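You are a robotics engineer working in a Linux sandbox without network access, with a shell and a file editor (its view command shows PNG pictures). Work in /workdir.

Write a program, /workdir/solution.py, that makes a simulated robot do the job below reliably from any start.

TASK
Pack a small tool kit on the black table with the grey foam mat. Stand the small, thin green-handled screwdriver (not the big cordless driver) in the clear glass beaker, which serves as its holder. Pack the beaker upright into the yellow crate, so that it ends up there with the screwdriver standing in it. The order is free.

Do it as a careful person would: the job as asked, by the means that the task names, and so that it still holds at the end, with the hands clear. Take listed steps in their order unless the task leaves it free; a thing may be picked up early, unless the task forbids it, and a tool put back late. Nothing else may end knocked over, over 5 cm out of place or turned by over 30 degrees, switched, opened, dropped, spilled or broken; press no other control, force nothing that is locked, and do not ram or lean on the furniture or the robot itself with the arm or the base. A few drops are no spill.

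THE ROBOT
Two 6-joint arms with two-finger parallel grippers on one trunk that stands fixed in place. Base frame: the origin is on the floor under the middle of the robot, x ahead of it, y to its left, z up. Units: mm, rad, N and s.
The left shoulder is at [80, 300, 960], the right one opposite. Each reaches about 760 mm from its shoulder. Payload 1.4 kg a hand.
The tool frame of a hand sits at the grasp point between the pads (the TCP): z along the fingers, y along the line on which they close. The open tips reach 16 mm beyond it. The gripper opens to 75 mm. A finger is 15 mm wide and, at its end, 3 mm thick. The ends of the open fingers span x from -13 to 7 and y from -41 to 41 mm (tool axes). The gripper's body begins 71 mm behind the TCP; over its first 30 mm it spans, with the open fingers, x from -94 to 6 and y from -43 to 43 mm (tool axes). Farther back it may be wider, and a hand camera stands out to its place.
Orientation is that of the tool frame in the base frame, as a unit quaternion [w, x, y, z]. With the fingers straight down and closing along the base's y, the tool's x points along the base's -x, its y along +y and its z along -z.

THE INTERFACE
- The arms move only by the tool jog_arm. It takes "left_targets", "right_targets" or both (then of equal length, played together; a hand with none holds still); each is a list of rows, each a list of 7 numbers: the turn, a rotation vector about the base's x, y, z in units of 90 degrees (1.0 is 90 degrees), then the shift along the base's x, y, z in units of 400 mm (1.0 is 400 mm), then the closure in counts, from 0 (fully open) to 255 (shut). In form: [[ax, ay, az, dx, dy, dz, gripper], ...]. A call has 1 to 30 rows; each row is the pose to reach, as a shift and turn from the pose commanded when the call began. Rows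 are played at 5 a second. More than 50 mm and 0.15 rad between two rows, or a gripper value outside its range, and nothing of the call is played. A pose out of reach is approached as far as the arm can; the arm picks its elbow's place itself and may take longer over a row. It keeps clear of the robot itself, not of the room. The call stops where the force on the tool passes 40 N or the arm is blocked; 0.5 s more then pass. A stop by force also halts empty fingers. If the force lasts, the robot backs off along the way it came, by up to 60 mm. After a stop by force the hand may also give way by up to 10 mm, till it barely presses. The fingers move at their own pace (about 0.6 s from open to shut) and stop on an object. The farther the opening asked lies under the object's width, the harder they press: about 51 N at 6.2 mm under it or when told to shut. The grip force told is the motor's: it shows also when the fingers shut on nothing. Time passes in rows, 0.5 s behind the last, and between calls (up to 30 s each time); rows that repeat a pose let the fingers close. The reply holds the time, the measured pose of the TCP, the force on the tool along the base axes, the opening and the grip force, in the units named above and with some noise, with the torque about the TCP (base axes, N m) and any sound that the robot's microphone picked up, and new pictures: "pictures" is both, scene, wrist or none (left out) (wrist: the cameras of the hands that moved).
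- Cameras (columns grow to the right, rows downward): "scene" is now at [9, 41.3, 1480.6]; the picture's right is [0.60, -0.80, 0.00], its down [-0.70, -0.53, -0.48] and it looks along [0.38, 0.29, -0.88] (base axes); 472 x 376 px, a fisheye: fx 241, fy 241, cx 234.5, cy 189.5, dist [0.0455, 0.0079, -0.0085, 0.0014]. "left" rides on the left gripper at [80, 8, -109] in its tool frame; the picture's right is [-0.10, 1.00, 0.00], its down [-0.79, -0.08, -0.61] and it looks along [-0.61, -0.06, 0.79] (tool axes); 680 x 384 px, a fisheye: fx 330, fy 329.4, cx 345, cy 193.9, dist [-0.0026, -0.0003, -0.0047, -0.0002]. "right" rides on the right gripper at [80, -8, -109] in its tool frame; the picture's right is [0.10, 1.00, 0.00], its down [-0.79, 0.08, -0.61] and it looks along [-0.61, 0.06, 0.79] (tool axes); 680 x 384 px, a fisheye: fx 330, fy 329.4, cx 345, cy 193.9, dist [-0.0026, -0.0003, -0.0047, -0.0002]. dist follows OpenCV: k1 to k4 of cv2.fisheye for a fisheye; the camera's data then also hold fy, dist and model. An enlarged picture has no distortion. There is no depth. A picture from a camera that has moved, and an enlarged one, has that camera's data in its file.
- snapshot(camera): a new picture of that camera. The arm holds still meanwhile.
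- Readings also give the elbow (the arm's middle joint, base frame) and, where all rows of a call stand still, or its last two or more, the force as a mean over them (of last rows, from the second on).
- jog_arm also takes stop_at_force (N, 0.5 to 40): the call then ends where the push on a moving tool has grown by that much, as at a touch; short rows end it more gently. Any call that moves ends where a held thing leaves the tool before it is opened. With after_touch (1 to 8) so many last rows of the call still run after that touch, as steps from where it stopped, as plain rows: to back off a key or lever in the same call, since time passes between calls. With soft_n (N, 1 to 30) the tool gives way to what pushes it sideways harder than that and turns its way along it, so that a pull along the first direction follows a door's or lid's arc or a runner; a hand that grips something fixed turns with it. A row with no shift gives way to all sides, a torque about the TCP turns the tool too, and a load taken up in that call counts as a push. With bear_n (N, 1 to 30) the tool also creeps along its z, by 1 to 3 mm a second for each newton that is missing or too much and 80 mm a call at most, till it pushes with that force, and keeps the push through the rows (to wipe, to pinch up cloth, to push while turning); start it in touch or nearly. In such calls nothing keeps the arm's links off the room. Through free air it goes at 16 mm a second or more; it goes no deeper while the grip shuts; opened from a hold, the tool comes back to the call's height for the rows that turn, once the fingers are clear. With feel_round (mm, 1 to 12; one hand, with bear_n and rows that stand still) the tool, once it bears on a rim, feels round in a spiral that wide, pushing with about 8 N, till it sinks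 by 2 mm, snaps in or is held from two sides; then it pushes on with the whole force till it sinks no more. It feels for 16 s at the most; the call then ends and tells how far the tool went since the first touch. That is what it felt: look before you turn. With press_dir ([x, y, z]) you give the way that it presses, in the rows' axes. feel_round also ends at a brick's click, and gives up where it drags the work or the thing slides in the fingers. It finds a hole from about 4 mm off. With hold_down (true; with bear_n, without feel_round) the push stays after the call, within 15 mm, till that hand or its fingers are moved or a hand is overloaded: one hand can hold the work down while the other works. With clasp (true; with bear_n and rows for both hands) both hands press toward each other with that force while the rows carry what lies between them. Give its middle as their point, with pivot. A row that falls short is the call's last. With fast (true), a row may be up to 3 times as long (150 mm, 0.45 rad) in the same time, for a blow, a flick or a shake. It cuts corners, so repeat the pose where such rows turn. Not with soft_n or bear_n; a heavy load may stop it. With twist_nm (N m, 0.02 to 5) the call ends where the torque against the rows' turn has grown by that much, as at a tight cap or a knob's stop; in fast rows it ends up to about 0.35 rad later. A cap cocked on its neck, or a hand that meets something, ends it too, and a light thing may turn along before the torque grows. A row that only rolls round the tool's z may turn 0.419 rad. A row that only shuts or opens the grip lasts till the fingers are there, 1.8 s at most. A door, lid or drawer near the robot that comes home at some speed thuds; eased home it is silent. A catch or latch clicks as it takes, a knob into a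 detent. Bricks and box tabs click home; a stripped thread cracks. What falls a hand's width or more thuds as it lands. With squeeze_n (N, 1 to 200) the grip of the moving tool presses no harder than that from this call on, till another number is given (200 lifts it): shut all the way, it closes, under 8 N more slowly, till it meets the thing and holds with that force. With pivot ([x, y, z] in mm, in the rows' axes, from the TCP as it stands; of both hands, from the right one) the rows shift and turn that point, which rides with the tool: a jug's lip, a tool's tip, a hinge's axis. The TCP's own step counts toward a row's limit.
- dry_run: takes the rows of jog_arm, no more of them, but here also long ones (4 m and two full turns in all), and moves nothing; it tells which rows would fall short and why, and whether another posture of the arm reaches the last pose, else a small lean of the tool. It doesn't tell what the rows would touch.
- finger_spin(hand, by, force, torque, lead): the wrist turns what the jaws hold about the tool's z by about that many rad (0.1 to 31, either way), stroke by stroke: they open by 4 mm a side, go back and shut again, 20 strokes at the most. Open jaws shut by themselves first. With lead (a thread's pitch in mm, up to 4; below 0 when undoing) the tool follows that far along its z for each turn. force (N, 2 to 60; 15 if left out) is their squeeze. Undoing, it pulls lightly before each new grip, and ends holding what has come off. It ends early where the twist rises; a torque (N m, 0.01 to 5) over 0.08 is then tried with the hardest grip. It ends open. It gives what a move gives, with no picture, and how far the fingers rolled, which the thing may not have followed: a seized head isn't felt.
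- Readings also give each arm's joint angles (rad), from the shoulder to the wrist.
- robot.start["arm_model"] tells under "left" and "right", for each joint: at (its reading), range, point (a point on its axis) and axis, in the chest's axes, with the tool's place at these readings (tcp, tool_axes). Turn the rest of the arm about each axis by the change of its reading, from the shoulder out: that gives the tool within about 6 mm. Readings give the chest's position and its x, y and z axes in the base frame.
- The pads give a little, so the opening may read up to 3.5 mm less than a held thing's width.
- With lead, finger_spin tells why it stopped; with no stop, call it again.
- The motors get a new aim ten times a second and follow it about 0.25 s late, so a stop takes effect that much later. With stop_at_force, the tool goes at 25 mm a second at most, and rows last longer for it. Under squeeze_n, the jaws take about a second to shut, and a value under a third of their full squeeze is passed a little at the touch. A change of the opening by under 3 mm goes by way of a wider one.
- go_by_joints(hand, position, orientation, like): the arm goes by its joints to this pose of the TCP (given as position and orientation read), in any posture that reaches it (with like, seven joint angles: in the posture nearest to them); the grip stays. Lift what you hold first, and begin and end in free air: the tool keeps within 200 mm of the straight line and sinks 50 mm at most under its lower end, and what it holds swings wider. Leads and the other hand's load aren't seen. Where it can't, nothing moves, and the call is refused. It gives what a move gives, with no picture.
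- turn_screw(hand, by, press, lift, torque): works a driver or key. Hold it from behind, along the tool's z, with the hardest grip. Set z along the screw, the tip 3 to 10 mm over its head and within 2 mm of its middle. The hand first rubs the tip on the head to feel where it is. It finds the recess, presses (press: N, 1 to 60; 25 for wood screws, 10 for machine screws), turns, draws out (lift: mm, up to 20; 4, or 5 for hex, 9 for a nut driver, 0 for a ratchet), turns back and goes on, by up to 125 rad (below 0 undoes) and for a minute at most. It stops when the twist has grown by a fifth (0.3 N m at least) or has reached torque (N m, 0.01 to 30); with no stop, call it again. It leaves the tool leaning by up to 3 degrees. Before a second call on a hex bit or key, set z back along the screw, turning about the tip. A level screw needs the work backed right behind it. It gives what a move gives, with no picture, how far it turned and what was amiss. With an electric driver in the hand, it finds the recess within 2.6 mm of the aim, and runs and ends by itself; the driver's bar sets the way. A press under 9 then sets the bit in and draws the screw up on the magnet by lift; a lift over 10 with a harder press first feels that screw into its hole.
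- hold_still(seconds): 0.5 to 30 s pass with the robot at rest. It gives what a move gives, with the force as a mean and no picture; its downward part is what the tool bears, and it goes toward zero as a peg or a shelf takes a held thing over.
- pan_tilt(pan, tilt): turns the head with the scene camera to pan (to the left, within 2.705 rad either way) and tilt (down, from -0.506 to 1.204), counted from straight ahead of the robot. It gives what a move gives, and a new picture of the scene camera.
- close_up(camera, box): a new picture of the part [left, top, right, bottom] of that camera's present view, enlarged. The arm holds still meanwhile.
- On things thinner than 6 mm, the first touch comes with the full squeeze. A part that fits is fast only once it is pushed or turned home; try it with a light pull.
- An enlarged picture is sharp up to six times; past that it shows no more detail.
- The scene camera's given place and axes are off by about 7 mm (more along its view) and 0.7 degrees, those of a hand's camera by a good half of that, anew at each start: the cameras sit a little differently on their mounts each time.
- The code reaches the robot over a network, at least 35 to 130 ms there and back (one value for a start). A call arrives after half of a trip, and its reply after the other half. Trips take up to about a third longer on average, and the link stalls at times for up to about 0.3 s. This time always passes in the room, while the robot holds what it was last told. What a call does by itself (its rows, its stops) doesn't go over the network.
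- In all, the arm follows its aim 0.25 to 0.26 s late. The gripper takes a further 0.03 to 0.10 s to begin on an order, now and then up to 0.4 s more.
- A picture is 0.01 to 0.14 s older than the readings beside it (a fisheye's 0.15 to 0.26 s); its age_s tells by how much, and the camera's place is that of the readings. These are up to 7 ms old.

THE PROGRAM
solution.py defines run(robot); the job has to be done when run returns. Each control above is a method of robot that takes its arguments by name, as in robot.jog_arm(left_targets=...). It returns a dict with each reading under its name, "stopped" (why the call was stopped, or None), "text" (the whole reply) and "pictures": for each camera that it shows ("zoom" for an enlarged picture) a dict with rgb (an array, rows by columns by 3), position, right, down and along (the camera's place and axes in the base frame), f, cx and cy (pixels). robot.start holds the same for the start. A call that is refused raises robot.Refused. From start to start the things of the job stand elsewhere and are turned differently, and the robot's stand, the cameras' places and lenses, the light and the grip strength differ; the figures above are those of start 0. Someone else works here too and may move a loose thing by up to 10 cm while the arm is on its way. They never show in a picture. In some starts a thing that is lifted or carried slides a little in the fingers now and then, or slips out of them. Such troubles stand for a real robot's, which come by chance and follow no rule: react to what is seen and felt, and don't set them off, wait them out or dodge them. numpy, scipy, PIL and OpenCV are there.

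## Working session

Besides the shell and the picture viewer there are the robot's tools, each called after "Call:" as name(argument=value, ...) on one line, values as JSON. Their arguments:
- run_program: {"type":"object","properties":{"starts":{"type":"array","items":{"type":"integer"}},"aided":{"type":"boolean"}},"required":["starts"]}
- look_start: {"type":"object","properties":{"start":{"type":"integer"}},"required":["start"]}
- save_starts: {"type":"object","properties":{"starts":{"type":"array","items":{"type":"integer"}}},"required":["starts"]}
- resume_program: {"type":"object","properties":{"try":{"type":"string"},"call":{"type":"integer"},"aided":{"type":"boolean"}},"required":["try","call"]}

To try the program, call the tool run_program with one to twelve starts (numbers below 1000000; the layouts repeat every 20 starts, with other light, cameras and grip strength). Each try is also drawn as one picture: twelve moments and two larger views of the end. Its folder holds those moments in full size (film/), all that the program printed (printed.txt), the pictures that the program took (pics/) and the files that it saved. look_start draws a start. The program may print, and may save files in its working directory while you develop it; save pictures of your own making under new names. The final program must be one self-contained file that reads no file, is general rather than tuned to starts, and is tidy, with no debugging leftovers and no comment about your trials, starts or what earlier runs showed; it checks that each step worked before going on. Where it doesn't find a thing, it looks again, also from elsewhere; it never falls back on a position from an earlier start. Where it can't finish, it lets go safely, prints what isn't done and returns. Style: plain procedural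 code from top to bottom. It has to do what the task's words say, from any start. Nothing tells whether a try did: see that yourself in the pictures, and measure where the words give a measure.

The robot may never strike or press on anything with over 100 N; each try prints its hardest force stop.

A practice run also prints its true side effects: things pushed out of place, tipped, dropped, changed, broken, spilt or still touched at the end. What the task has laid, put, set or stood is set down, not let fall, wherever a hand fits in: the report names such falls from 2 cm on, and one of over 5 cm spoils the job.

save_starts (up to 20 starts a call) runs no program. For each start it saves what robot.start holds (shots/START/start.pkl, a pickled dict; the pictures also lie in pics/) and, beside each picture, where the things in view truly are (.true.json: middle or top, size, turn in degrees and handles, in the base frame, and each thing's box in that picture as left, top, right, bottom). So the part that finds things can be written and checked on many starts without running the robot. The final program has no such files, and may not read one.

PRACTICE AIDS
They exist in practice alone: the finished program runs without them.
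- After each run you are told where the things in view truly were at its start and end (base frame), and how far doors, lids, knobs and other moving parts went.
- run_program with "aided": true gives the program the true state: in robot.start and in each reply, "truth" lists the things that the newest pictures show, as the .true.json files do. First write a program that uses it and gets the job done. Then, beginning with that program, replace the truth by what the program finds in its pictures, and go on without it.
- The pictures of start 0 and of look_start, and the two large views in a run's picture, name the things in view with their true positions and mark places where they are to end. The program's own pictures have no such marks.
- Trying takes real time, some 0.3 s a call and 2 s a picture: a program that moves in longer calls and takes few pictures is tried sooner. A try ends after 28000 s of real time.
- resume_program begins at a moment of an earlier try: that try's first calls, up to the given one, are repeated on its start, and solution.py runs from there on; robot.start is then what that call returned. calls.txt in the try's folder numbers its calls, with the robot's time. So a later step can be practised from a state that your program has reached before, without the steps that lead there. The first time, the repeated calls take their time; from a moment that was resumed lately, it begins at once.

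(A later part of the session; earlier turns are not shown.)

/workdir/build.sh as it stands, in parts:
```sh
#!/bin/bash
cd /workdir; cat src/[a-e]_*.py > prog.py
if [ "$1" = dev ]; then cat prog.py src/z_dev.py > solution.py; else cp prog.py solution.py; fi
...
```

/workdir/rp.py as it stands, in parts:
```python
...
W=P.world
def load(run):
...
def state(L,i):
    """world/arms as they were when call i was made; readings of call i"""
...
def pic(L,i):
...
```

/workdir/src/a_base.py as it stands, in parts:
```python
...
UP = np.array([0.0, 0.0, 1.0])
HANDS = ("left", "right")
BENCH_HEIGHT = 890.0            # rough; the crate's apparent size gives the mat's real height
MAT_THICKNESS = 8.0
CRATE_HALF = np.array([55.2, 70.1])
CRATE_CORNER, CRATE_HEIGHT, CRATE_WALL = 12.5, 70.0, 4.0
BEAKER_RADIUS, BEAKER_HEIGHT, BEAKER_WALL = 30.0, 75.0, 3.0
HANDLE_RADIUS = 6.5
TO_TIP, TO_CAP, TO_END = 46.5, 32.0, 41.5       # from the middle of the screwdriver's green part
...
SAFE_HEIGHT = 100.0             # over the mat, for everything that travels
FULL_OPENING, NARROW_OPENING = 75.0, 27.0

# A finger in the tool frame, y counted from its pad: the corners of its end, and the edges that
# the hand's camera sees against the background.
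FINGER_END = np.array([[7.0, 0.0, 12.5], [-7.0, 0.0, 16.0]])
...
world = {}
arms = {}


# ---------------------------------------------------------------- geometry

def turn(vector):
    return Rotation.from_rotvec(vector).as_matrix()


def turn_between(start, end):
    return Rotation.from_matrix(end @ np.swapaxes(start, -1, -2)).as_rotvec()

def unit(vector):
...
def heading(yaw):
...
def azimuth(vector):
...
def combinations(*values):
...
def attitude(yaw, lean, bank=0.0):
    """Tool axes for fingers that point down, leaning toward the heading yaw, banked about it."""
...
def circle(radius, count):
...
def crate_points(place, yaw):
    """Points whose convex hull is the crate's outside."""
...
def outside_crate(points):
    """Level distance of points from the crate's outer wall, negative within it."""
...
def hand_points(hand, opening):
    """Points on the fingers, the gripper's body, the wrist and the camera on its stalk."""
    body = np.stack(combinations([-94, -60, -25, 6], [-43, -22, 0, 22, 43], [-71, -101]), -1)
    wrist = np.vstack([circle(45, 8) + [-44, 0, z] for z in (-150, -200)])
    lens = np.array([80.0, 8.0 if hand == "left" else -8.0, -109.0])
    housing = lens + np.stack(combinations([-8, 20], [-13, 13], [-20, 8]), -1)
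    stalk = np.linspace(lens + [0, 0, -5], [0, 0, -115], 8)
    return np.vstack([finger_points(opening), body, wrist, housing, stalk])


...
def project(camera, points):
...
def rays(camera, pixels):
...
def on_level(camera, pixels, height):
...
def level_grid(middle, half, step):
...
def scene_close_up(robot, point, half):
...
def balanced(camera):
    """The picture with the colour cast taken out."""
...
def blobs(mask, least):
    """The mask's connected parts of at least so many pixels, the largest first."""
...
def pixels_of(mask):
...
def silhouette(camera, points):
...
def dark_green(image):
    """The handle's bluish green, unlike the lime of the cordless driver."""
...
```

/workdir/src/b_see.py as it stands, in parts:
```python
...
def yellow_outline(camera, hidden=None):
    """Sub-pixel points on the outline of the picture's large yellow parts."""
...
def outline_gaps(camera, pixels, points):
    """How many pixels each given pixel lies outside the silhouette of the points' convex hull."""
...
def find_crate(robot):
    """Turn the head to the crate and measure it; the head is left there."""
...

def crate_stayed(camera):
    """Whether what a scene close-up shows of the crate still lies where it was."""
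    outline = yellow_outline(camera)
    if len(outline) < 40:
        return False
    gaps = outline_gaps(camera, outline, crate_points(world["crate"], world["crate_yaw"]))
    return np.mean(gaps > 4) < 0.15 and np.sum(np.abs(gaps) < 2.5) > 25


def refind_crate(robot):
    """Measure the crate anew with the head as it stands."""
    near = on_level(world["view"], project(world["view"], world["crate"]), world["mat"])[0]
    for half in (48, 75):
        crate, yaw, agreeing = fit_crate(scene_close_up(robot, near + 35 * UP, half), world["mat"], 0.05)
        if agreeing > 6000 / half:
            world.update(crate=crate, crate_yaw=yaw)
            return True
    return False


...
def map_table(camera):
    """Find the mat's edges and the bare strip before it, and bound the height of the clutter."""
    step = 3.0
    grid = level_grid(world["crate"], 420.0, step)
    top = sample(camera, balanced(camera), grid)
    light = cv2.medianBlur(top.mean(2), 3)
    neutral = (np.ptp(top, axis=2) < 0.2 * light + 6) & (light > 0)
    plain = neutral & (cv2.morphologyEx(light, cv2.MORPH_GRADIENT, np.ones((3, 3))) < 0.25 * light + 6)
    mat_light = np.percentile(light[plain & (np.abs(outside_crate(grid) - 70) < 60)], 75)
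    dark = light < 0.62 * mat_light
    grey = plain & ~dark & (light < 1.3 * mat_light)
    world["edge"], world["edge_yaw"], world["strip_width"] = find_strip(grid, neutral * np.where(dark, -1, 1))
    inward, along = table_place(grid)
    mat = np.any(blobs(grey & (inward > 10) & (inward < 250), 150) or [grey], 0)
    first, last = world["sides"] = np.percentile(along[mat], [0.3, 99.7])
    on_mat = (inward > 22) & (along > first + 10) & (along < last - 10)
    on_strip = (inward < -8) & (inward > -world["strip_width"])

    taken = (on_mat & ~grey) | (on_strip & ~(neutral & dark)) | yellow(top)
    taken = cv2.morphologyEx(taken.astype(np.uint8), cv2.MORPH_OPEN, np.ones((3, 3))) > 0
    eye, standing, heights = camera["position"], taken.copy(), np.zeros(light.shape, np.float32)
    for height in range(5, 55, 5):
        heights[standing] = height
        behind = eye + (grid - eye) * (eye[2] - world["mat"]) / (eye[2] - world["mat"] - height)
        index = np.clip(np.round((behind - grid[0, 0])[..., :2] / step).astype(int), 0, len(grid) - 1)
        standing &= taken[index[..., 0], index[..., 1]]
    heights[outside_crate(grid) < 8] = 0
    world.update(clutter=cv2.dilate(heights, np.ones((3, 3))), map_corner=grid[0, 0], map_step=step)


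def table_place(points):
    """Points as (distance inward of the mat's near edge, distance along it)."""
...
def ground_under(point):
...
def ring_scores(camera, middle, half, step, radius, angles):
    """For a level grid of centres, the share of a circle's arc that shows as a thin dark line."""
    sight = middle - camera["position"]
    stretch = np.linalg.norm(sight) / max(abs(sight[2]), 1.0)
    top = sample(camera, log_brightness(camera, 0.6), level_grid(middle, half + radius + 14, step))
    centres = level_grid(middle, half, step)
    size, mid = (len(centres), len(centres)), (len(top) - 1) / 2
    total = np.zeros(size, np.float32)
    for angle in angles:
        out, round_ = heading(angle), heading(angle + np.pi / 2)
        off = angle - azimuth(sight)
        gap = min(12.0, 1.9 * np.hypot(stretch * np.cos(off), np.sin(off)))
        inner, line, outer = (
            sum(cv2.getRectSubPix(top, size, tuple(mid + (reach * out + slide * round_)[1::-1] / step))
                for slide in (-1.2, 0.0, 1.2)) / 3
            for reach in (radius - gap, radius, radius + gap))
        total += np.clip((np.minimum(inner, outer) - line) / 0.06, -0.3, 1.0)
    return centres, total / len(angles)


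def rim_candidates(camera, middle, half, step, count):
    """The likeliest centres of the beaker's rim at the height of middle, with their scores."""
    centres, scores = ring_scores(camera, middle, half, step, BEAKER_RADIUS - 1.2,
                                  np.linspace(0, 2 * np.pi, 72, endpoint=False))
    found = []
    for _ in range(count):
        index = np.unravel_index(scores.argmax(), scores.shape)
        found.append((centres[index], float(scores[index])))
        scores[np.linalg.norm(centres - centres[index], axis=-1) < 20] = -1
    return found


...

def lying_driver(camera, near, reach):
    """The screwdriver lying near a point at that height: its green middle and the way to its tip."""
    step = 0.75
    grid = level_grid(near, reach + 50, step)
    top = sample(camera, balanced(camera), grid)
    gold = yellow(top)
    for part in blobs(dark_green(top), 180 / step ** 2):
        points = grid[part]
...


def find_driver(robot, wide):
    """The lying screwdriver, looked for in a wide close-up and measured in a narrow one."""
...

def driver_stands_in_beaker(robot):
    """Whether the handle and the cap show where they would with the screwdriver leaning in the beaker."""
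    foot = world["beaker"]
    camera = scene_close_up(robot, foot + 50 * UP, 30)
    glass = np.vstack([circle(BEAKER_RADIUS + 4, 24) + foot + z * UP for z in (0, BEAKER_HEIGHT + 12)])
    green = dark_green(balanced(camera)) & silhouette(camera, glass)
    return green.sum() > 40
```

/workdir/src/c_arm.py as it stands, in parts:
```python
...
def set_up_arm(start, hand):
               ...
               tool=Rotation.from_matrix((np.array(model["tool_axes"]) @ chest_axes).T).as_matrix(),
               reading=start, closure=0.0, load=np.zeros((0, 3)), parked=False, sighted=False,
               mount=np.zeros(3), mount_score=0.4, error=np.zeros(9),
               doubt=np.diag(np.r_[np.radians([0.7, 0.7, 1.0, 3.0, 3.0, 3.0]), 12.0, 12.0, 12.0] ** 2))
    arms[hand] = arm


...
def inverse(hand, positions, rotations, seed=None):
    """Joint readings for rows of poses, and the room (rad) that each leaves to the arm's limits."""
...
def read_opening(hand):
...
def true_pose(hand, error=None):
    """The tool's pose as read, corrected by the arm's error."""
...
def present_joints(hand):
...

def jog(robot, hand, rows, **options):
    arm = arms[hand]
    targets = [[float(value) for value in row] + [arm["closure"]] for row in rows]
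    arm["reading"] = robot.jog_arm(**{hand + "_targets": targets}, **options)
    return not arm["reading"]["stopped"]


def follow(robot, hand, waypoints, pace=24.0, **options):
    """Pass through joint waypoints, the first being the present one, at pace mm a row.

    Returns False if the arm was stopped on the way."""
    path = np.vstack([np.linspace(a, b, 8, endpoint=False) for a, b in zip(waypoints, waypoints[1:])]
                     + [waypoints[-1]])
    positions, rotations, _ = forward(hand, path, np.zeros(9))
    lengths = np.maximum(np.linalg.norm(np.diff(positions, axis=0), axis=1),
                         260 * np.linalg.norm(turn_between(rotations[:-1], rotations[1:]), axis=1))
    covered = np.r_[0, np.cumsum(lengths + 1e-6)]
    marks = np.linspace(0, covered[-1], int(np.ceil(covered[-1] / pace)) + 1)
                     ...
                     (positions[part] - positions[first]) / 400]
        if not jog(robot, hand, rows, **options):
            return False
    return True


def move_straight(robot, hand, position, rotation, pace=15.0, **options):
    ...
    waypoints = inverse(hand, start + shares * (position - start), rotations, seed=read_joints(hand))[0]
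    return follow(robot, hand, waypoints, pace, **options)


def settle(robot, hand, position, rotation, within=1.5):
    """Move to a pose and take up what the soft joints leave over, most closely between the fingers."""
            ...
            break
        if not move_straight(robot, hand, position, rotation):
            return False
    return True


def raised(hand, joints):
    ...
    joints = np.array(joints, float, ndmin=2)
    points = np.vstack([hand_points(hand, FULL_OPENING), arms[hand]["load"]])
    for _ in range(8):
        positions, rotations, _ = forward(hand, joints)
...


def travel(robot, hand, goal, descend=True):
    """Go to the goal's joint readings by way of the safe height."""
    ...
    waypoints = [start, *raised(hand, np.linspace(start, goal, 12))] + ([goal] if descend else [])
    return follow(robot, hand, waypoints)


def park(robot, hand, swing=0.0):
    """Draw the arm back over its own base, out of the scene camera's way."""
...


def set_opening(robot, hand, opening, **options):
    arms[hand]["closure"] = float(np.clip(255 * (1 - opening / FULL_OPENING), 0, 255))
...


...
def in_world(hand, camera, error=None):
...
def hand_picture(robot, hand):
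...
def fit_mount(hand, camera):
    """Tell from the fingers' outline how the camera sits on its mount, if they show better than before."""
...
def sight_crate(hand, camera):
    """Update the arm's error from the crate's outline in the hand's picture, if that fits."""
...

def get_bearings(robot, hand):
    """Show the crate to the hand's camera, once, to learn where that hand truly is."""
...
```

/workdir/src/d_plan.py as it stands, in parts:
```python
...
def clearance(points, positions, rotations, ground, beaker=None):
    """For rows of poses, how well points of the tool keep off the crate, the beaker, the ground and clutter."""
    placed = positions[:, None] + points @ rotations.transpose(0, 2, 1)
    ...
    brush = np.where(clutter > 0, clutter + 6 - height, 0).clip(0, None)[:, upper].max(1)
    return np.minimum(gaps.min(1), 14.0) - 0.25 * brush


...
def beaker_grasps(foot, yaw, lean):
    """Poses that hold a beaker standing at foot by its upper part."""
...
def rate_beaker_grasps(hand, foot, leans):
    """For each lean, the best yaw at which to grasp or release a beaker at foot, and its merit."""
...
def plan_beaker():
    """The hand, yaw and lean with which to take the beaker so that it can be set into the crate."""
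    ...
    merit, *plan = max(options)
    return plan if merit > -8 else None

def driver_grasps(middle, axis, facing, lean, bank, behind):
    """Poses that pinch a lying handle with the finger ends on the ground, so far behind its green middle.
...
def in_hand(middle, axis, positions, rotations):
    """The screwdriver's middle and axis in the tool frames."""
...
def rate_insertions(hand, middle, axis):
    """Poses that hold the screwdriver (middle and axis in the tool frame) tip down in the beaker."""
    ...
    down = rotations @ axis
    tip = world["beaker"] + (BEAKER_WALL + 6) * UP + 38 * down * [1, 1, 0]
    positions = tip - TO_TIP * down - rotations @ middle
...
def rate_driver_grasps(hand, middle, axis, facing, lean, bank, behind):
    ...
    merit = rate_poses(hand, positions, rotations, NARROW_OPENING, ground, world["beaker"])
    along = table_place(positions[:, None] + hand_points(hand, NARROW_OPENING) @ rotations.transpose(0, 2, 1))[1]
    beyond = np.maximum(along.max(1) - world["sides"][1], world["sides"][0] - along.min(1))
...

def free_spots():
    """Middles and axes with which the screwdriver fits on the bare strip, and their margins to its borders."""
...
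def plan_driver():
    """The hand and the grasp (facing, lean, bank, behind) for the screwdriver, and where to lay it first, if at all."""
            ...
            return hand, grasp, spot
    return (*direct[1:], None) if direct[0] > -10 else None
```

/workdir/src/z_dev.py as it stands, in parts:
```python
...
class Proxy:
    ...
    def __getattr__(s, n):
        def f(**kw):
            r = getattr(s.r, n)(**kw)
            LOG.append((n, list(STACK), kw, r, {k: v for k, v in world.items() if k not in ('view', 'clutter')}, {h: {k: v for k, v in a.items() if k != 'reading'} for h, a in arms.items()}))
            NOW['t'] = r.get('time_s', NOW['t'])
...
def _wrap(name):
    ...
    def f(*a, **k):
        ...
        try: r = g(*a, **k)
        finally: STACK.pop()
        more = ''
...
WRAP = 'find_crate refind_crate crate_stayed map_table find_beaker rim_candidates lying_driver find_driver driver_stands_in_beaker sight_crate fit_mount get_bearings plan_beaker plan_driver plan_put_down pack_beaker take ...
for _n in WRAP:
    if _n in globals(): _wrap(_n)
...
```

```bash
cd /workdir && python3 - <<'E'
def sub(p,*pairs):
    s=open(p).read()
    for a,b in pairs:
        if isinstance(a,tuple):
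            i=s.index(a[0]); j=s.index(a[1],i) if a[1] else len(s); s=s[:i]+b+s[j:]
        else:
            assert a in s,a; s=s.replace(a,b)
    open(p,'w').write(s)
open('ed.py','w').write('''def sub(p,*pairs):
    s=open(p).read()
    for a,b in pairs:
        if isinstance(a,tuple):
            i=s.index(a[0]); j=s.index(a[1],i) if a[1] else len(s); s=s[:i]+b+s[j:]
        else:
            assert a in s,a; s=s.replace(a,b)
    open(p,'w').write(s)
''')
sub('src/a_base.py',
 ("MAT_THICKNESS = 8.0","MAT_THICKNESS, MAT_LENGTH = 8.0, 672.0"),
 ("BEAKER_WALL = 30.0, 75.0, 3.0","BEAKER_FLOOR = 30.0, 75.0, 5.0"),
 ("FULL_OPENING, NARROW_OPENING = 75.0, 27.0\n","FULL_OPENING, NARROW_OPENING = 75.0, 27.0\nSQUEEZE = 25.0\nWRIST = np.array([-44.0, 0.0, -170.0])          # in the tool frame\n"),
 ("circle(45, 8) + [-44, 0, z] for z in (-150, -200)","circle(45, 8) + WRIST + z * UP for z in (20, -30)"),
 ("arms = {}\n",'''arms = {}


class Trouble(Exception):
    """A step did not go as it should."""


def expect(condition, trouble):
    if not condition:
        raise Trouble(trouble)
'''))
sub('src/b_see.py',
 (("def crate_stayed","def refind_crate"),'''def crate_agreement(robot):
    """Of the yellow outline that the scene camera sees: how many points fit the crate's known place,
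    and the share that lies outside it."""
    camera = scene_close_up(robot, world["crate"] + 35 * UP, 48)
    outline = yellow_outline(camera)
    if len(outline) < 40:
        return 0, 0.0
    gaps = outline_gaps(camera, outline, crate_points(world["crate"], world["crate_yaw"]))
    return np.sum(np.abs(gaps) < 2.5), np.mean(gaps > 6)


def crate_stayed(robot):
    agreeing, straying = crate_agreement(robot)
    return agreeing > 25 and straying < 0.15


'''),
 ('''    near = on_level(world["view"], project(world["view"], world["crate"]), world["mat"])[0]
''',''),("scene_close_up(robot, near + 35 * UP, half)",'scene_close_up(robot, world["crate"] + 35 * UP, half)'),
 (('    mat = np.any(blobs(grey','    on_mat ='),'''    parts = blobs(grey & (inward > 10) & (inward < 250), 150)
    mat = np.any([part for part in parts if outside_crate(grid[part]).min() < 80] or [grey], 0)
    first, last = np.percentile(along[mat], [0.3, 99.7])
    first, last = world["sides"] = first, min(last, first + MAT_LENGTH)
'''),
 (("def rim_candidates","def lying_driver"),'''def beaker_candidates(camera, middle, half, step, count):
    """The likeliest places of the beaker's foot near middle, scored by its rim and its floor's far edge."""
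    _, rim = ring_scores(camera, middle + BEAKER_HEIGHT * UP, half, step, BEAKER_RADIUS - 1.2,
                         np.linspace(0, 2 * np.pi, 72, endpoint=False))
    _, floor = ring_scores(camera, middle + BEAKER_FLOOR * UP, half, step, BEAKER_RADIUS - 3,
                           azimuth(middle - camera["position"]) + np.linspace(-1.2, 1.2, 30))
    scores = 0.6 * rim + 0.4 * cv2.dilate(floor, np.ones((2 * int(2.5 / step) + 1,) * 2))
    places, found = level_grid(middle, half, step), []
    for _ in range(count):
        index = np.unravel_index(scores.argmax(), scores.shape)
        found.append((places[index], float(scores[index])))
        scores[np.linalg.norm(places - places[index], axis=-1) < 20] = -1
    return found


def beaker_near(robot, foot, reach):
    """The beaker's foot and its score in a narrow close-up of the scene camera."""
    return beaker_candidates(scene_close_up(robot, foot + 45 * UP, 36), foot, reach, 0.5, 1)[0]


def find_beaker(robot):
    """The middle of the standing beaker's foot, or None."""
    foot, score = beaker_near(robot, world["crate"] + CRATE_WALL * UP, 42)
    if score > 0.35 and outside_crate(foot) < 4 - BEAKER_RADIUS:
        return foot
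    best = (None, 0.36)
    for aside in (0, -200, 200):
        middle = world["crate"] + aside * heading(world["edge_yaw"] + np.pi / 2)
        for rough, _ in beaker_candidates(scene_close_up(robot, middle + 45 * UP, 75), middle, 250, 1.0, 3):
            rough[2] = ground_under(rough)
            best = max(best, beaker_near(robot, rough, 14), key=lambda candidate: candidate[1])
            if best[1] > 0.5:
                return best[0]
    return best[0]


'''),
 ("    return centres, total / len(angles)","    return total / len(angles)"),
 ("    _, rim = ring","    rim = ring"),("    _, floor = ring","    floor = ring"),
 ("\n                         np.linspace(0, 2 * np.pi, 72","\n                      np.linspace(0, 2 * np.pi, 72"),
 ("\n                           azimuth(middle - camera","\n                        azimuth(middle - camera"),
 ('''    centres = level_grid(middle, half, step)
    size, mid = (len(centres), len(centres)), (len(top) - 1) / 2''','''    size, mid = level_grid(middle, half, step).shape[:2], (len(top) - 1) / 2'''),
 (("def driver_stands_in_beaker",None),'''def driver_stands_in_beaker(robot):
    """Whether the green that shows in the beaker is a handle that leans on the rim with its tip on the floor."""
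    foot = world["beaker"]
    camera = scene_close_up(robot, foot + 50 * UP, 30)
    glass = np.vstack([circle(BEAKER_RADIUS + 10, 24) + foot + z * UP for z in (0, BEAKER_HEIGHT + 10)])
    green = pixels_of(dark_green(balanced(camera)) & silhouette(camera, glass))
    if len(green) < 60:
        return False
    tips = np.vstack([circle(8, 5), circle(17, 10), circle(25, 16)]) + foot + BEAKER_FLOOR * UP
    rests = circle(21, 24) + foot + BEAKER_HEIGHT * UP
    tip, rest = combinations(np.arange(len(tips)), np.arange(len(rests)))
    lengths = TO_TIP + np.linspace(-19, 19, 8)
    handles = tips[tip, None] + lengths[:, None] * unit(rests[rest] - tips[tip])[:, None]
    sights = rays(camera, green[::len(green) // 60])
    gaps = np.linalg.norm(np.cross((handles - camera["position"])[:, :, None], sights), axis=-1).min(1)
    return np.mean(gaps < HANDLE_RADIUS + 2, axis=1).max() > 0.85
'''))
sub('src/c_arm.py',
 ('closure=0.0, load=np.zeros((0, 3)), parked=False, sighted=False,','closure=0.0, held=None, parked=False, sighted=False,'),
 ('''mount_score=0.4, error=np.zeros(9),
               doubt=np.diag(np.r_[np.radians([0.7, 0.7, 1.0, 3.0, 3.0, 3.0]), 12.0, 12.0, 12.0] ** 2))
''','''mount_score=0.4, error=np.zeros(9))
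'''),
 (("def jog(","def follow"),'''def jog(robot, hand, rows, **options):
    arm = arms[hand]
    targets = [[float(value) for value in row] + [arm["closure"]] for row in rows]
    arm["reading"] = robot.jog_arm(**{hand + "_targets": targets}, **options)
    stopped, held = arm["reading"]["stopped"], arm["held"]
    if held and (stopped or read_opening(hand) < held["width"] / 2):
        arm["reading"] = robot.hold_still(seconds=1.5)
        if read_opening(hand) < 2.5:
            arm["held"] = None
            raise Trouble(f"the {held['name']} slipped out of the fingers")
    if stopped:
        position, rotation = true_pose(hand)
        world["stops"].append(position + rotation @ WRIST)
        raise Trouble(f"the {hand} arm was {stopped}")


'''),
 ('''at pace mm a row.

    Returns False if the arm was stopped on the way."""''','''at pace mm a row."""'''),
 ('''        if not jog(robot, hand, rows, **options):
            return False
    return True
''','''        jog(robot, hand, rows, **options)
'''),
 ("    return follow(robot, hand, waypoints, pace, **options)","    follow(robot, hand, waypoints, pace, **options)"),
 ('''        if not move_straight(robot, hand, position, rotation):
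            return False
    return True
''','''        move_straight(robot, hand, position, rotation)
'''),
 ('''    points = np.vstack([hand_points(hand, FULL_OPENING), arms[hand]["load"]])
''','''    points, held = hand_points(hand, FULL_OPENING), arms[hand]["held"]
    if held:
        points = np.vstack([points, held["points"]])
'''),
 ("    return follow(robot, hand, waypoints)","    follow(robot, hand, waypoints)"),
 (("def park","def set_opening"),'''def park(robot, hand):
    """Get the arm out of the scene camera's way: drawn back over its base, or only swung aside if it holds a thing."""
    arm = arms[hand]
    if not arm["parked"]:
        rest = present_joints(hand)[1:] if arm["held"] else [-0.25, 2.1, 1.3, 1.57, arm["at"][5]]
        travel(robot, hand, np.r_[arm["at"][0], rest], descend=False)
        arm["parked"] = True


'''),
 (("def get_bearings",None),'''def look_from_above(robot, hand, place, back, height, lean):
    """A picture of the hand's camera, with the hand so far short of a place and so high over it."""
    toward = place - arms[hand]["point"][0]
    yaw, distance = azimuth(toward), np.hypot(*toward[:2])
    position = place - max(back, distance - 490) * heading(yaw) + height * UP
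    travel(robot, hand, inverse(hand, position, attitude(yaw, np.radians(lean)))[0][0])
    jog(robot, hand, np.zeros((2, 6)))
    return hand_picture(robot, hand)


def get_bearings(robot, hand):
    """Show the crate to the hand's camera, once, to learn where that hand truly is."""
    arm = arms[hand]
    if arm["sighted"]:
        return
    arm.update(error=np.zeros(9), doubt=np.diag(np.r_[np.radians([0.7, 0.7, 1, 3, 3, 3]), 12, 12, 12] ** 2))
    set_opening(robot, hand, FULL_OPENING)
    sightings = 0
    for view in ((150, 135, 42), (110, 150, 30), (190, 150, 35), (170, 120, 45)):
        camera = look_from_above(robot, hand, world["crate"], *view)
        fit_mount(hand, camera)
        sightings += sight_crate(hand, camera)
        if sightings == 2:
            break
    expect(crate_agreement(robot)[1] < 0.15, "the crate was moved")
    expect(sightings, f"the {hand} hand's camera did not find the crate")
    arm["sighted"] = True


def search_by_hand(robot, find):
    """Look beside and behind the crate with the nearer hand's camera; find takes a picture to a result or None."""
    hand = min(HANDS, key=lambda hand: np.linalg.norm(world["crate"] - arms[hand]["point"][0]))
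    get_bearings(robot, hand)
    for aside in (140, 0, -160):
        place = world["crate"] + aside * heading(world["edge_yaw"] + np.pi / 2)
        camera = look_from_above(robot, hand, place, 60, 150, 28)
        found = find(in_world(hand, camera))
        if found is not None:
            return found
    return None
'''))
sub('src/d_plan.py',
 ('''    return np.minimum(gaps.min(1), 14.0) - 0.25 * brush
''','''    along = table_place(placed)[1]
    beyond = np.maximum(along.max(1) - world["sides"][1], world["sides"][0] - along.min(1))
    merit = np.minimum(gaps.min(1), 14.0) - 0.25 * brush - (np.maximum(beyond + 60, 0) / 13) ** 2
    for stop in world["stops"]:
        merit -= 0.25 * np.maximum(50 - np.linalg.norm((positions + rotations @ WRIST - stop)[:, :2], axis=1), 0)
    return merit
'''),
 ('''how well points of the tool keep off the crate, the beaker, the ground and clutter."""''','''how well points of the tool keep off the crate, the beaker, the ground and clutter,
    off the furniture beyond the mat's ends, and off places where an arm was stopped."""'''),
 (('    along = table_place(positions[:, None]','def free_spots'),'    return merit - 10 * np.abs(bank)\n\n\n'),
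 ("(BEAKER_WALL + 6)","(BEAKER_FLOOR + 4)"),
 ("    return plan if merit > -8 else None",'    expect(merit > -8, "the beaker is out of reach")\n    return plan'),
 ("    return (*direct[1:], None) if direct[0] > -10 else None",'    expect(direct[0] > -10, "the screwdriver is out of reach")\n    return (*direct[1:], None)'))
E
cat > src/e_act.py <<'E'


# ---------------------------------------------------------------- the steps

def hover(robot, hand, position, rotation, above):
    """Travel to so many mm over a pose."""
    travel(robot, hand, inverse(hand, position + above * UP, rotation)[0][0])
    settle(robot, hand, position + above * UP, rotation, 3.0)


def lift(robot, hand, by):
    position, rotation = true_pose(hand)
    move_straight(robot, hand, position + by * UP, rotation)


def touch_down(robot, hand, position, rotation):
    """Lower the hand to a pose at which it or its load meets the ground, and on in short steps till it rests.

    Returns how far above that pose it came to rest."""
    move_straight(robot, hand, position + 3 * UP, rotation, pace=5.0, stop_at_force=GUARD)
    height, stalls = true_pose(hand)[0][2] - position[2], 0
    while stalls < (1 if height < 6 else 2) and height > -10:
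        jog(robot, hand, np.outer([0.5, 1, 1], [0, 0, 0, 0, 0, -3.5 / 400]))
        before, height = height, true_pose(hand)[0][2] - position[2]
        stalls = stalls + 1 if before - height < 1.2 else 0
    return height


def let_go(robot, hand, opening):
    arms[hand]["held"] = None
    set_opening(robot, hand, opening)
    lift(robot, hand, 45)


def grip(robot, hand, name, narrowest, widest, opening):
    """Shut the fingers on a thing; if the width is not that thing's, open them again and give it up."""
    width = set_opening(robot, hand, 0.0, squeeze_n=SQUEEZE)
    if not narrowest < width < widest:
        let_go(robot, hand, opening)
        raise Trouble(f"the fingers missed the {name}")
    arms[hand]["held"] = held = dict(name=name, width=width, opening=opening, origin=true_pose(hand))
    return held


def check_beaker(robot):
    """With a hand over the beaker, make sure that it still stands where it was seen."""
    foot, score = beaker_near(robot, world["beaker"], 7)
    expect(score > 0.2, "the beaker was moved")
    if score > 0.4:
        world["beaker"] = foot


def take_beaker(robot):
    """Grasp the beaker by its upper part. Returns the hand that holds it."""
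    hand = None
    while hand is None or not arms[hand]["sighted"]:
        if hand:
            get_bearings(robot, hand)
        hand, yaw, lean = plan_beaker()
    set_opening(robot, hand, FULL_OPENING)
    hover(robot, hand, *beaker_grasps(world["beaker"], yaw, lean), 60.0)
    camera = hand_picture(robot, hand)
    fit_mount(hand, camera)
    sight_crate(hand, camera)
    position, rotation = beaker_grasps(world["beaker"], yaw, lean)
    settle(robot, hand, position + 48 * UP, rotation)
    expect(crate_agreement(robot)[1] < 0.3, "the crate was moved")
    check_beaker(robot)
    position, rotation = beaker_grasps(world["beaker"], yaw, lean)
    move_straight(robot, hand, position, rotation, pace=5.0, stop_at_force=GUARD)
    expect(true_pose(hand)[0][2] - position[2] < 16, "a finger met the beaker's rim")
    settle(robot, hand, position, rotation, 2.5)
    held = grip(robot, hand, "beaker", 52, 64, FULL_OPENING)
    position, rotation = true_pose(hand)
    foot = rotation.T @ (world["beaker"] - position) * [1, 0, 1]
    held.update(foot=foot, points=foot + circle(BEAKER_RADIUS, 12) @ rotation,
                lean=np.arctan2(-rotation[2, 0], -rotation[2, 2]))
    return hand


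def set_beaker(robot, hand):
    """Set the held beaker down in the middle of the crate."""
    held, floor = arms[hand]["held"], world["crate"] + CRATE_WALL * UP
    yaws, merits = rate_beaker_grasps(hand, floor, np.array([held["lean"]]))
    if merits[0] < -12:
        put_back(robot, hand)
        raise Trouble("the crate is out of reach with this grasp")
    rotation = attitude(yaws[0], held["lean"])
    position = floor - rotation @ held["foot"]
    travel(robot, hand, inverse(hand, position, rotation)[0][0], descend=False)
    settle(robot, hand, position + (SAFE_HEIGHT - 5) * UP, rotation, 2.5)
    expect(crate_stayed(robot), "the crate was moved")
    move_straight(robot, hand, position + 20 * UP, rotation, pace=8.0, stop_at_force=GUARD)
    expect(touch_down(robot, hand, position, rotation) < 30, "the beaker did not go into the crate")
    let_go(robot, hand, FULL_OPENING)


def take_driver(robot):
    """Pinch the lying screwdriver. Returns the hand that holds it."""
    hand, grasp, spot = plan_driver()
    get_bearings(robot, hand)

    def pose(driver):
        positions, rotations = driver_grasps(*driver, *np.array(grasp)[:, None])
        return positions[0], rotations[0]

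    set_opening(robot, hand, NARROW_OPENING)
    hover(robot, hand, *pose(world["driver"]), 42.0)
    camera = hand_picture(robot, hand)
    expect(crate_agreement(robot)[1] < 0.3, "the crate was moved")
    sight_crate(hand, camera)
    driver = lying_driver(in_world(hand, camera), world["driver"][0], 22.0)
    expect(driver and driver[1] @ world["driver"][1] > 0.95, "the screwdriver was moved")
    position, rotation = pose(driver)
    settle(robot, hand, position + 24 * UP, rotation)
    expect(touch_down(robot, hand, position, rotation) < 9.5, "the fingers did not get down beside the screwdriver")
    held = grip(robot, hand, "screwdriver", 8, 17, NARROW_OPENING)
    reached, rotation = true_pose(hand)
    middle, axis = in_hand(*driver, np.r_[reached[:2], position[2]], rotation)
    middle, axis = middle * [1, 0, 1], unit(axis * [1, 0, 1])
    held.update(middle=middle, axis=axis, points=middle + np.outer([-TO_END, TO_TIP], axis), spot=spot)
    lift(robot, hand, 25)
    return hand


def lay_driver(robot, hand):
    """Lay the held screwdriver on its spot, ready for the grasp that stands it up."""
    held = arms[hand]["held"]
    middle, axis, bank = held["spot"]
    facing = np.sign(held["axis"][0])
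    rotation = attitude(azimuth(-facing * axis), np.arctan2(-facing * held["axis"][2], facing * held["axis"][0]), bank)
    position = middle - rotation @ held["middle"]
    hover(robot, hand, position, rotation, 24.0)
    expect(touch_down(robot, hand, position, rotation) < 18, "the screwdriver did not get down to the table")
    let_go(robot, hand, NARROW_OPENING)


def insert_driver(robot, hand):
    """Lower the held screwdriver, tip down, into the beaker and let go just over its floor."""
    held = arms[hand]["held"]

    def pose():
        positions, rotations, merit = rate_insertions(hand, held["middle"], held["axis"])
        if merit.max() < -10:
            put_back(robot, hand)
            raise Trouble("the beaker is out of reach with this grasp")
        return positions[merit.argmax()], rotations[merit.argmax()]

    position, rotation = pose()
    travel(robot, hand, inverse(hand, position, rotation)[0][0], descend=False)
    settle(robot, hand, position + 88 * UP, rotation, 2.5)
    camera = hand_picture(robot, hand)
    check_beaker(robot)
    sight_crate(hand, camera)
    position, rotation = pose()
    settle(robot, hand, position + 82 * UP, rotation, 2.5)
    move_straight(robot, hand, position + 25 * UP, rotation, pace=6.0, stop_at_force=GUARD)
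    sight_crate(hand, hand_picture(robot, hand))
    move_straight(robot, hand, position, rotation, pace=5.0, stop_at_force=GUARD)
    expect(true_pose(hand)[0][2] - position[2] < 14, "the screwdriver did not go into the beaker")
    let_go(robot, hand, NARROW_OPENING)


def put_back(robot, hand):
    """Set what the hand holds down where it was taken."""
    held = arms[hand]["held"]
    hover(robot, hand, *held["origin"], 25.0)
    touch_down(robot, hand, *held["origin"])
    let_go(robot, hand, held["opening"])


def locate_beaker(robot):
    def find(camera):
        foot, score = beaker_candidates(camera, world["crate"], 250, 1.0, 1)[0]
        return foot if score > 0.4 and outside_crate(foot) > 0 else None

    foot = find_beaker(robot)
    world["beaker"] = search_by_hand(robot, find) if foot is None else foot
    expect(world["beaker"] is not None, "no upright beaker was found")


def locate_driver(robot, wide):
    level = world["crate"] + HANDLE_RADIUS * UP
    world["driver"] = find_driver(robot, wide) or search_by_hand(robot, lambda camera: lying_driver(camera, level, 300))
    expect(world["driver"], "the screwdriver was not found")


def work(robot):
    """Look at the table and do the one step that is due. Returns True once the job is seen to be done."""
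    for hand in HANDS:
        park(robot, hand)
    expect(("crate" in world and refind_crate(robot)) or find_crate(robot), "the yellow crate was not found")
    hand = next((hand for hand in HANDS if arms[hand]["held"]), None)
    if hand is None:
        wide = scene_close_up(robot, world["crate"], 112)
        map_table(wide)
        locate_beaker(robot)
        world["packed"] = outside_crate(world["beaker"]) < 0
        if not world["packed"]:
            hand = take_beaker(robot)
        elif driver_stands_in_beaker(robot):
            return True
        else:
            locate_driver(robot, wide)
            hand = take_driver(robot)
    elif world["packed"]:
        world["beaker"] = find_beaker(robot)
        if world["beaker"] is None:
            put_back(robot, hand)
            raise Trouble("no upright beaker was found")
    if not world["packed"]:
        set_beaker(robot, hand)
    elif arms[hand]["held"]["spot"]:
        lay_driver(robot, hand)
    else:
        insert_driver(robot, hand)
    return False


def run(robot):
    world.clear()
    world.update(mat=BENCH_HEIGHT, stops=[], packed=False)
    for hand in HANDS:
        set_up_arm(robot.start, hand)
    troubles = []
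    for _ in range(ROUNDS):
        try:
            if work(robot):
                print("Done: the beaker is upright in the crate, and the screwdriver stands in it.")
                return
        except (Trouble, robot.Refused) as trouble:
            print(f"Trouble: {trouble}.")
            troubles.append(str(trouble))
            if troubles.count(str(trouble)) == 4:
                break
    for hand in HANDS * 2:
        try:
            if arms[hand]["held"]:
                put_back(robot, hand)
            park(robot, hand)
        except (Trouble, robot.Refused) as trouble:
            print(f"Trouble while letting go: {trouble}.")
    print("Not done: " + ("" if world["packed"] else "the beaker was not seen upright in the crate, and ")
          + "the screwdriver was not seen standing in the beaker.")
E
python3 - <<'E'
import sys; sys.path.insert(0,'/workdir')
from ed import sub
sub('/workdir/src/a_base.py',("SQUEEZE = 25.0\n","SQUEEZE, GUARD = 25.0, 24.0     # N: the grip, and the push that ends a descent\nROUNDS = 14\n"))
sub('/workdir/src/z_dev.py',(("WRAP = ","for _n in"),"WRAP = 'find_crate refind_crate crate_agreement map_table find_beaker beaker_near lying_driver find_driver driver_stands_in_beaker sight_crate fit_mount get_bearings plan_beaker plan_driver take_beaker set_beaker take_driver lay_driver insert_driver work touch_down settle park travel let_go put_back search_by_hand check_beaker held_driver held_beaker'.split()\n"),
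("{h: {k: v for k, v in a.items() if k != 'reading'} for h, a in arms.items()}","{h: {k: copy.copy(v) for k, v in a.items() if k != 'reading'} for h, a in arms.items()}"),
("        finally: STACK.pop()","        except Trouble as t: TRACE[i] += f' !! {t}'; raise\n        finally: STACK.pop()"))
E
./build.sh dev; cat > o6.py <<'E'
from rp import *
np.set_printoptions(precision=2)
for f in sorted(glob.glob('runs/009*')):
    L=load(f[5:]); s=f[9:]
    for i,e in enumerate(L):
        if e[0]=='close_up' and e[2]['camera']=='scene' and e[1][-1:] in (['pack_beaker'],['insert_driver'],['driver_stands_in_beaker']):
            state(L,i); cam=pic(L,i)
            if e[1][-1]=='driver_stands_in_beaker':
                P.scene_close_up=lambda *a: cam; s+=f" D{int(P.driver_stands_in_beaker(None))}"
            s+=f" {e[1][-1][0]}:{P.beaker_candidates(cam,W['beaker'],7,.5,1)[0][1]:.2f}/{P.beaker_candidates(cam,W['beaker']+[0,-25,0],7,.5,1)[0][1]:.2f}"
        if e[0]=='close_up' and e[1]==['survey'] and i<12: state(L,i); P.map_table(pic(L,i)); s+=f" {np.round(W['sides'])}"
    print(s)
E
python3 o6.py
```

```text
1224 prog.py
start1 [-336.  328.] p:0.46/-0.02 p:-0.05/-0.04 D0 d:0.82/-0.06 D0 d:0.84/-0.04 i:0.81/-0.07 i:0.50/-0.05 D1 d:0.73/-0.08
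start13 [-348.  320.] p:0.52/-0.02 p:0.02/-0.00 D0 d:0.81/0.02 D0 d:0.82/0.01 D0 d:0.83/0.03 D0 d:0.83/0.01 D0 d:0.83/0.02
start18 [-365.  215.] p:0.88/-0.00 p:-0.04/-0.00 D0 d:0.69/-0.04 D0 d:0.69/-0.06 i:0.66/-0.03 i:0.45/-0.02 D1 d:0.51/-0.02
start4 [-361.  306.] p:0.61/-0.05 p:-0.02/-0.01 D0 d:0.81/-0.06 D0 d:0.82/-0.07 i:0.75/-0.09 i:0.35/-0.07 D1 d:0.62/-0.06
start7 [-360.  303.] p:0.63/-0.09 p:-0.02/-0.01 D0 d:0.85/-0.01 D0 d:0.86/-0.02 i:0.77/-0.02 i:0.45/-0.01 D1 d:0.76/-0.01
start9 [-361.  302.] p:0.61/-0.08 p:-0.02/-0.10 D0 d:0.84/0.00 D0 d:0.83/-0.01 i:0.80/-0.00 i:0.52/0.01 D1 d:0.69/-0.02
```

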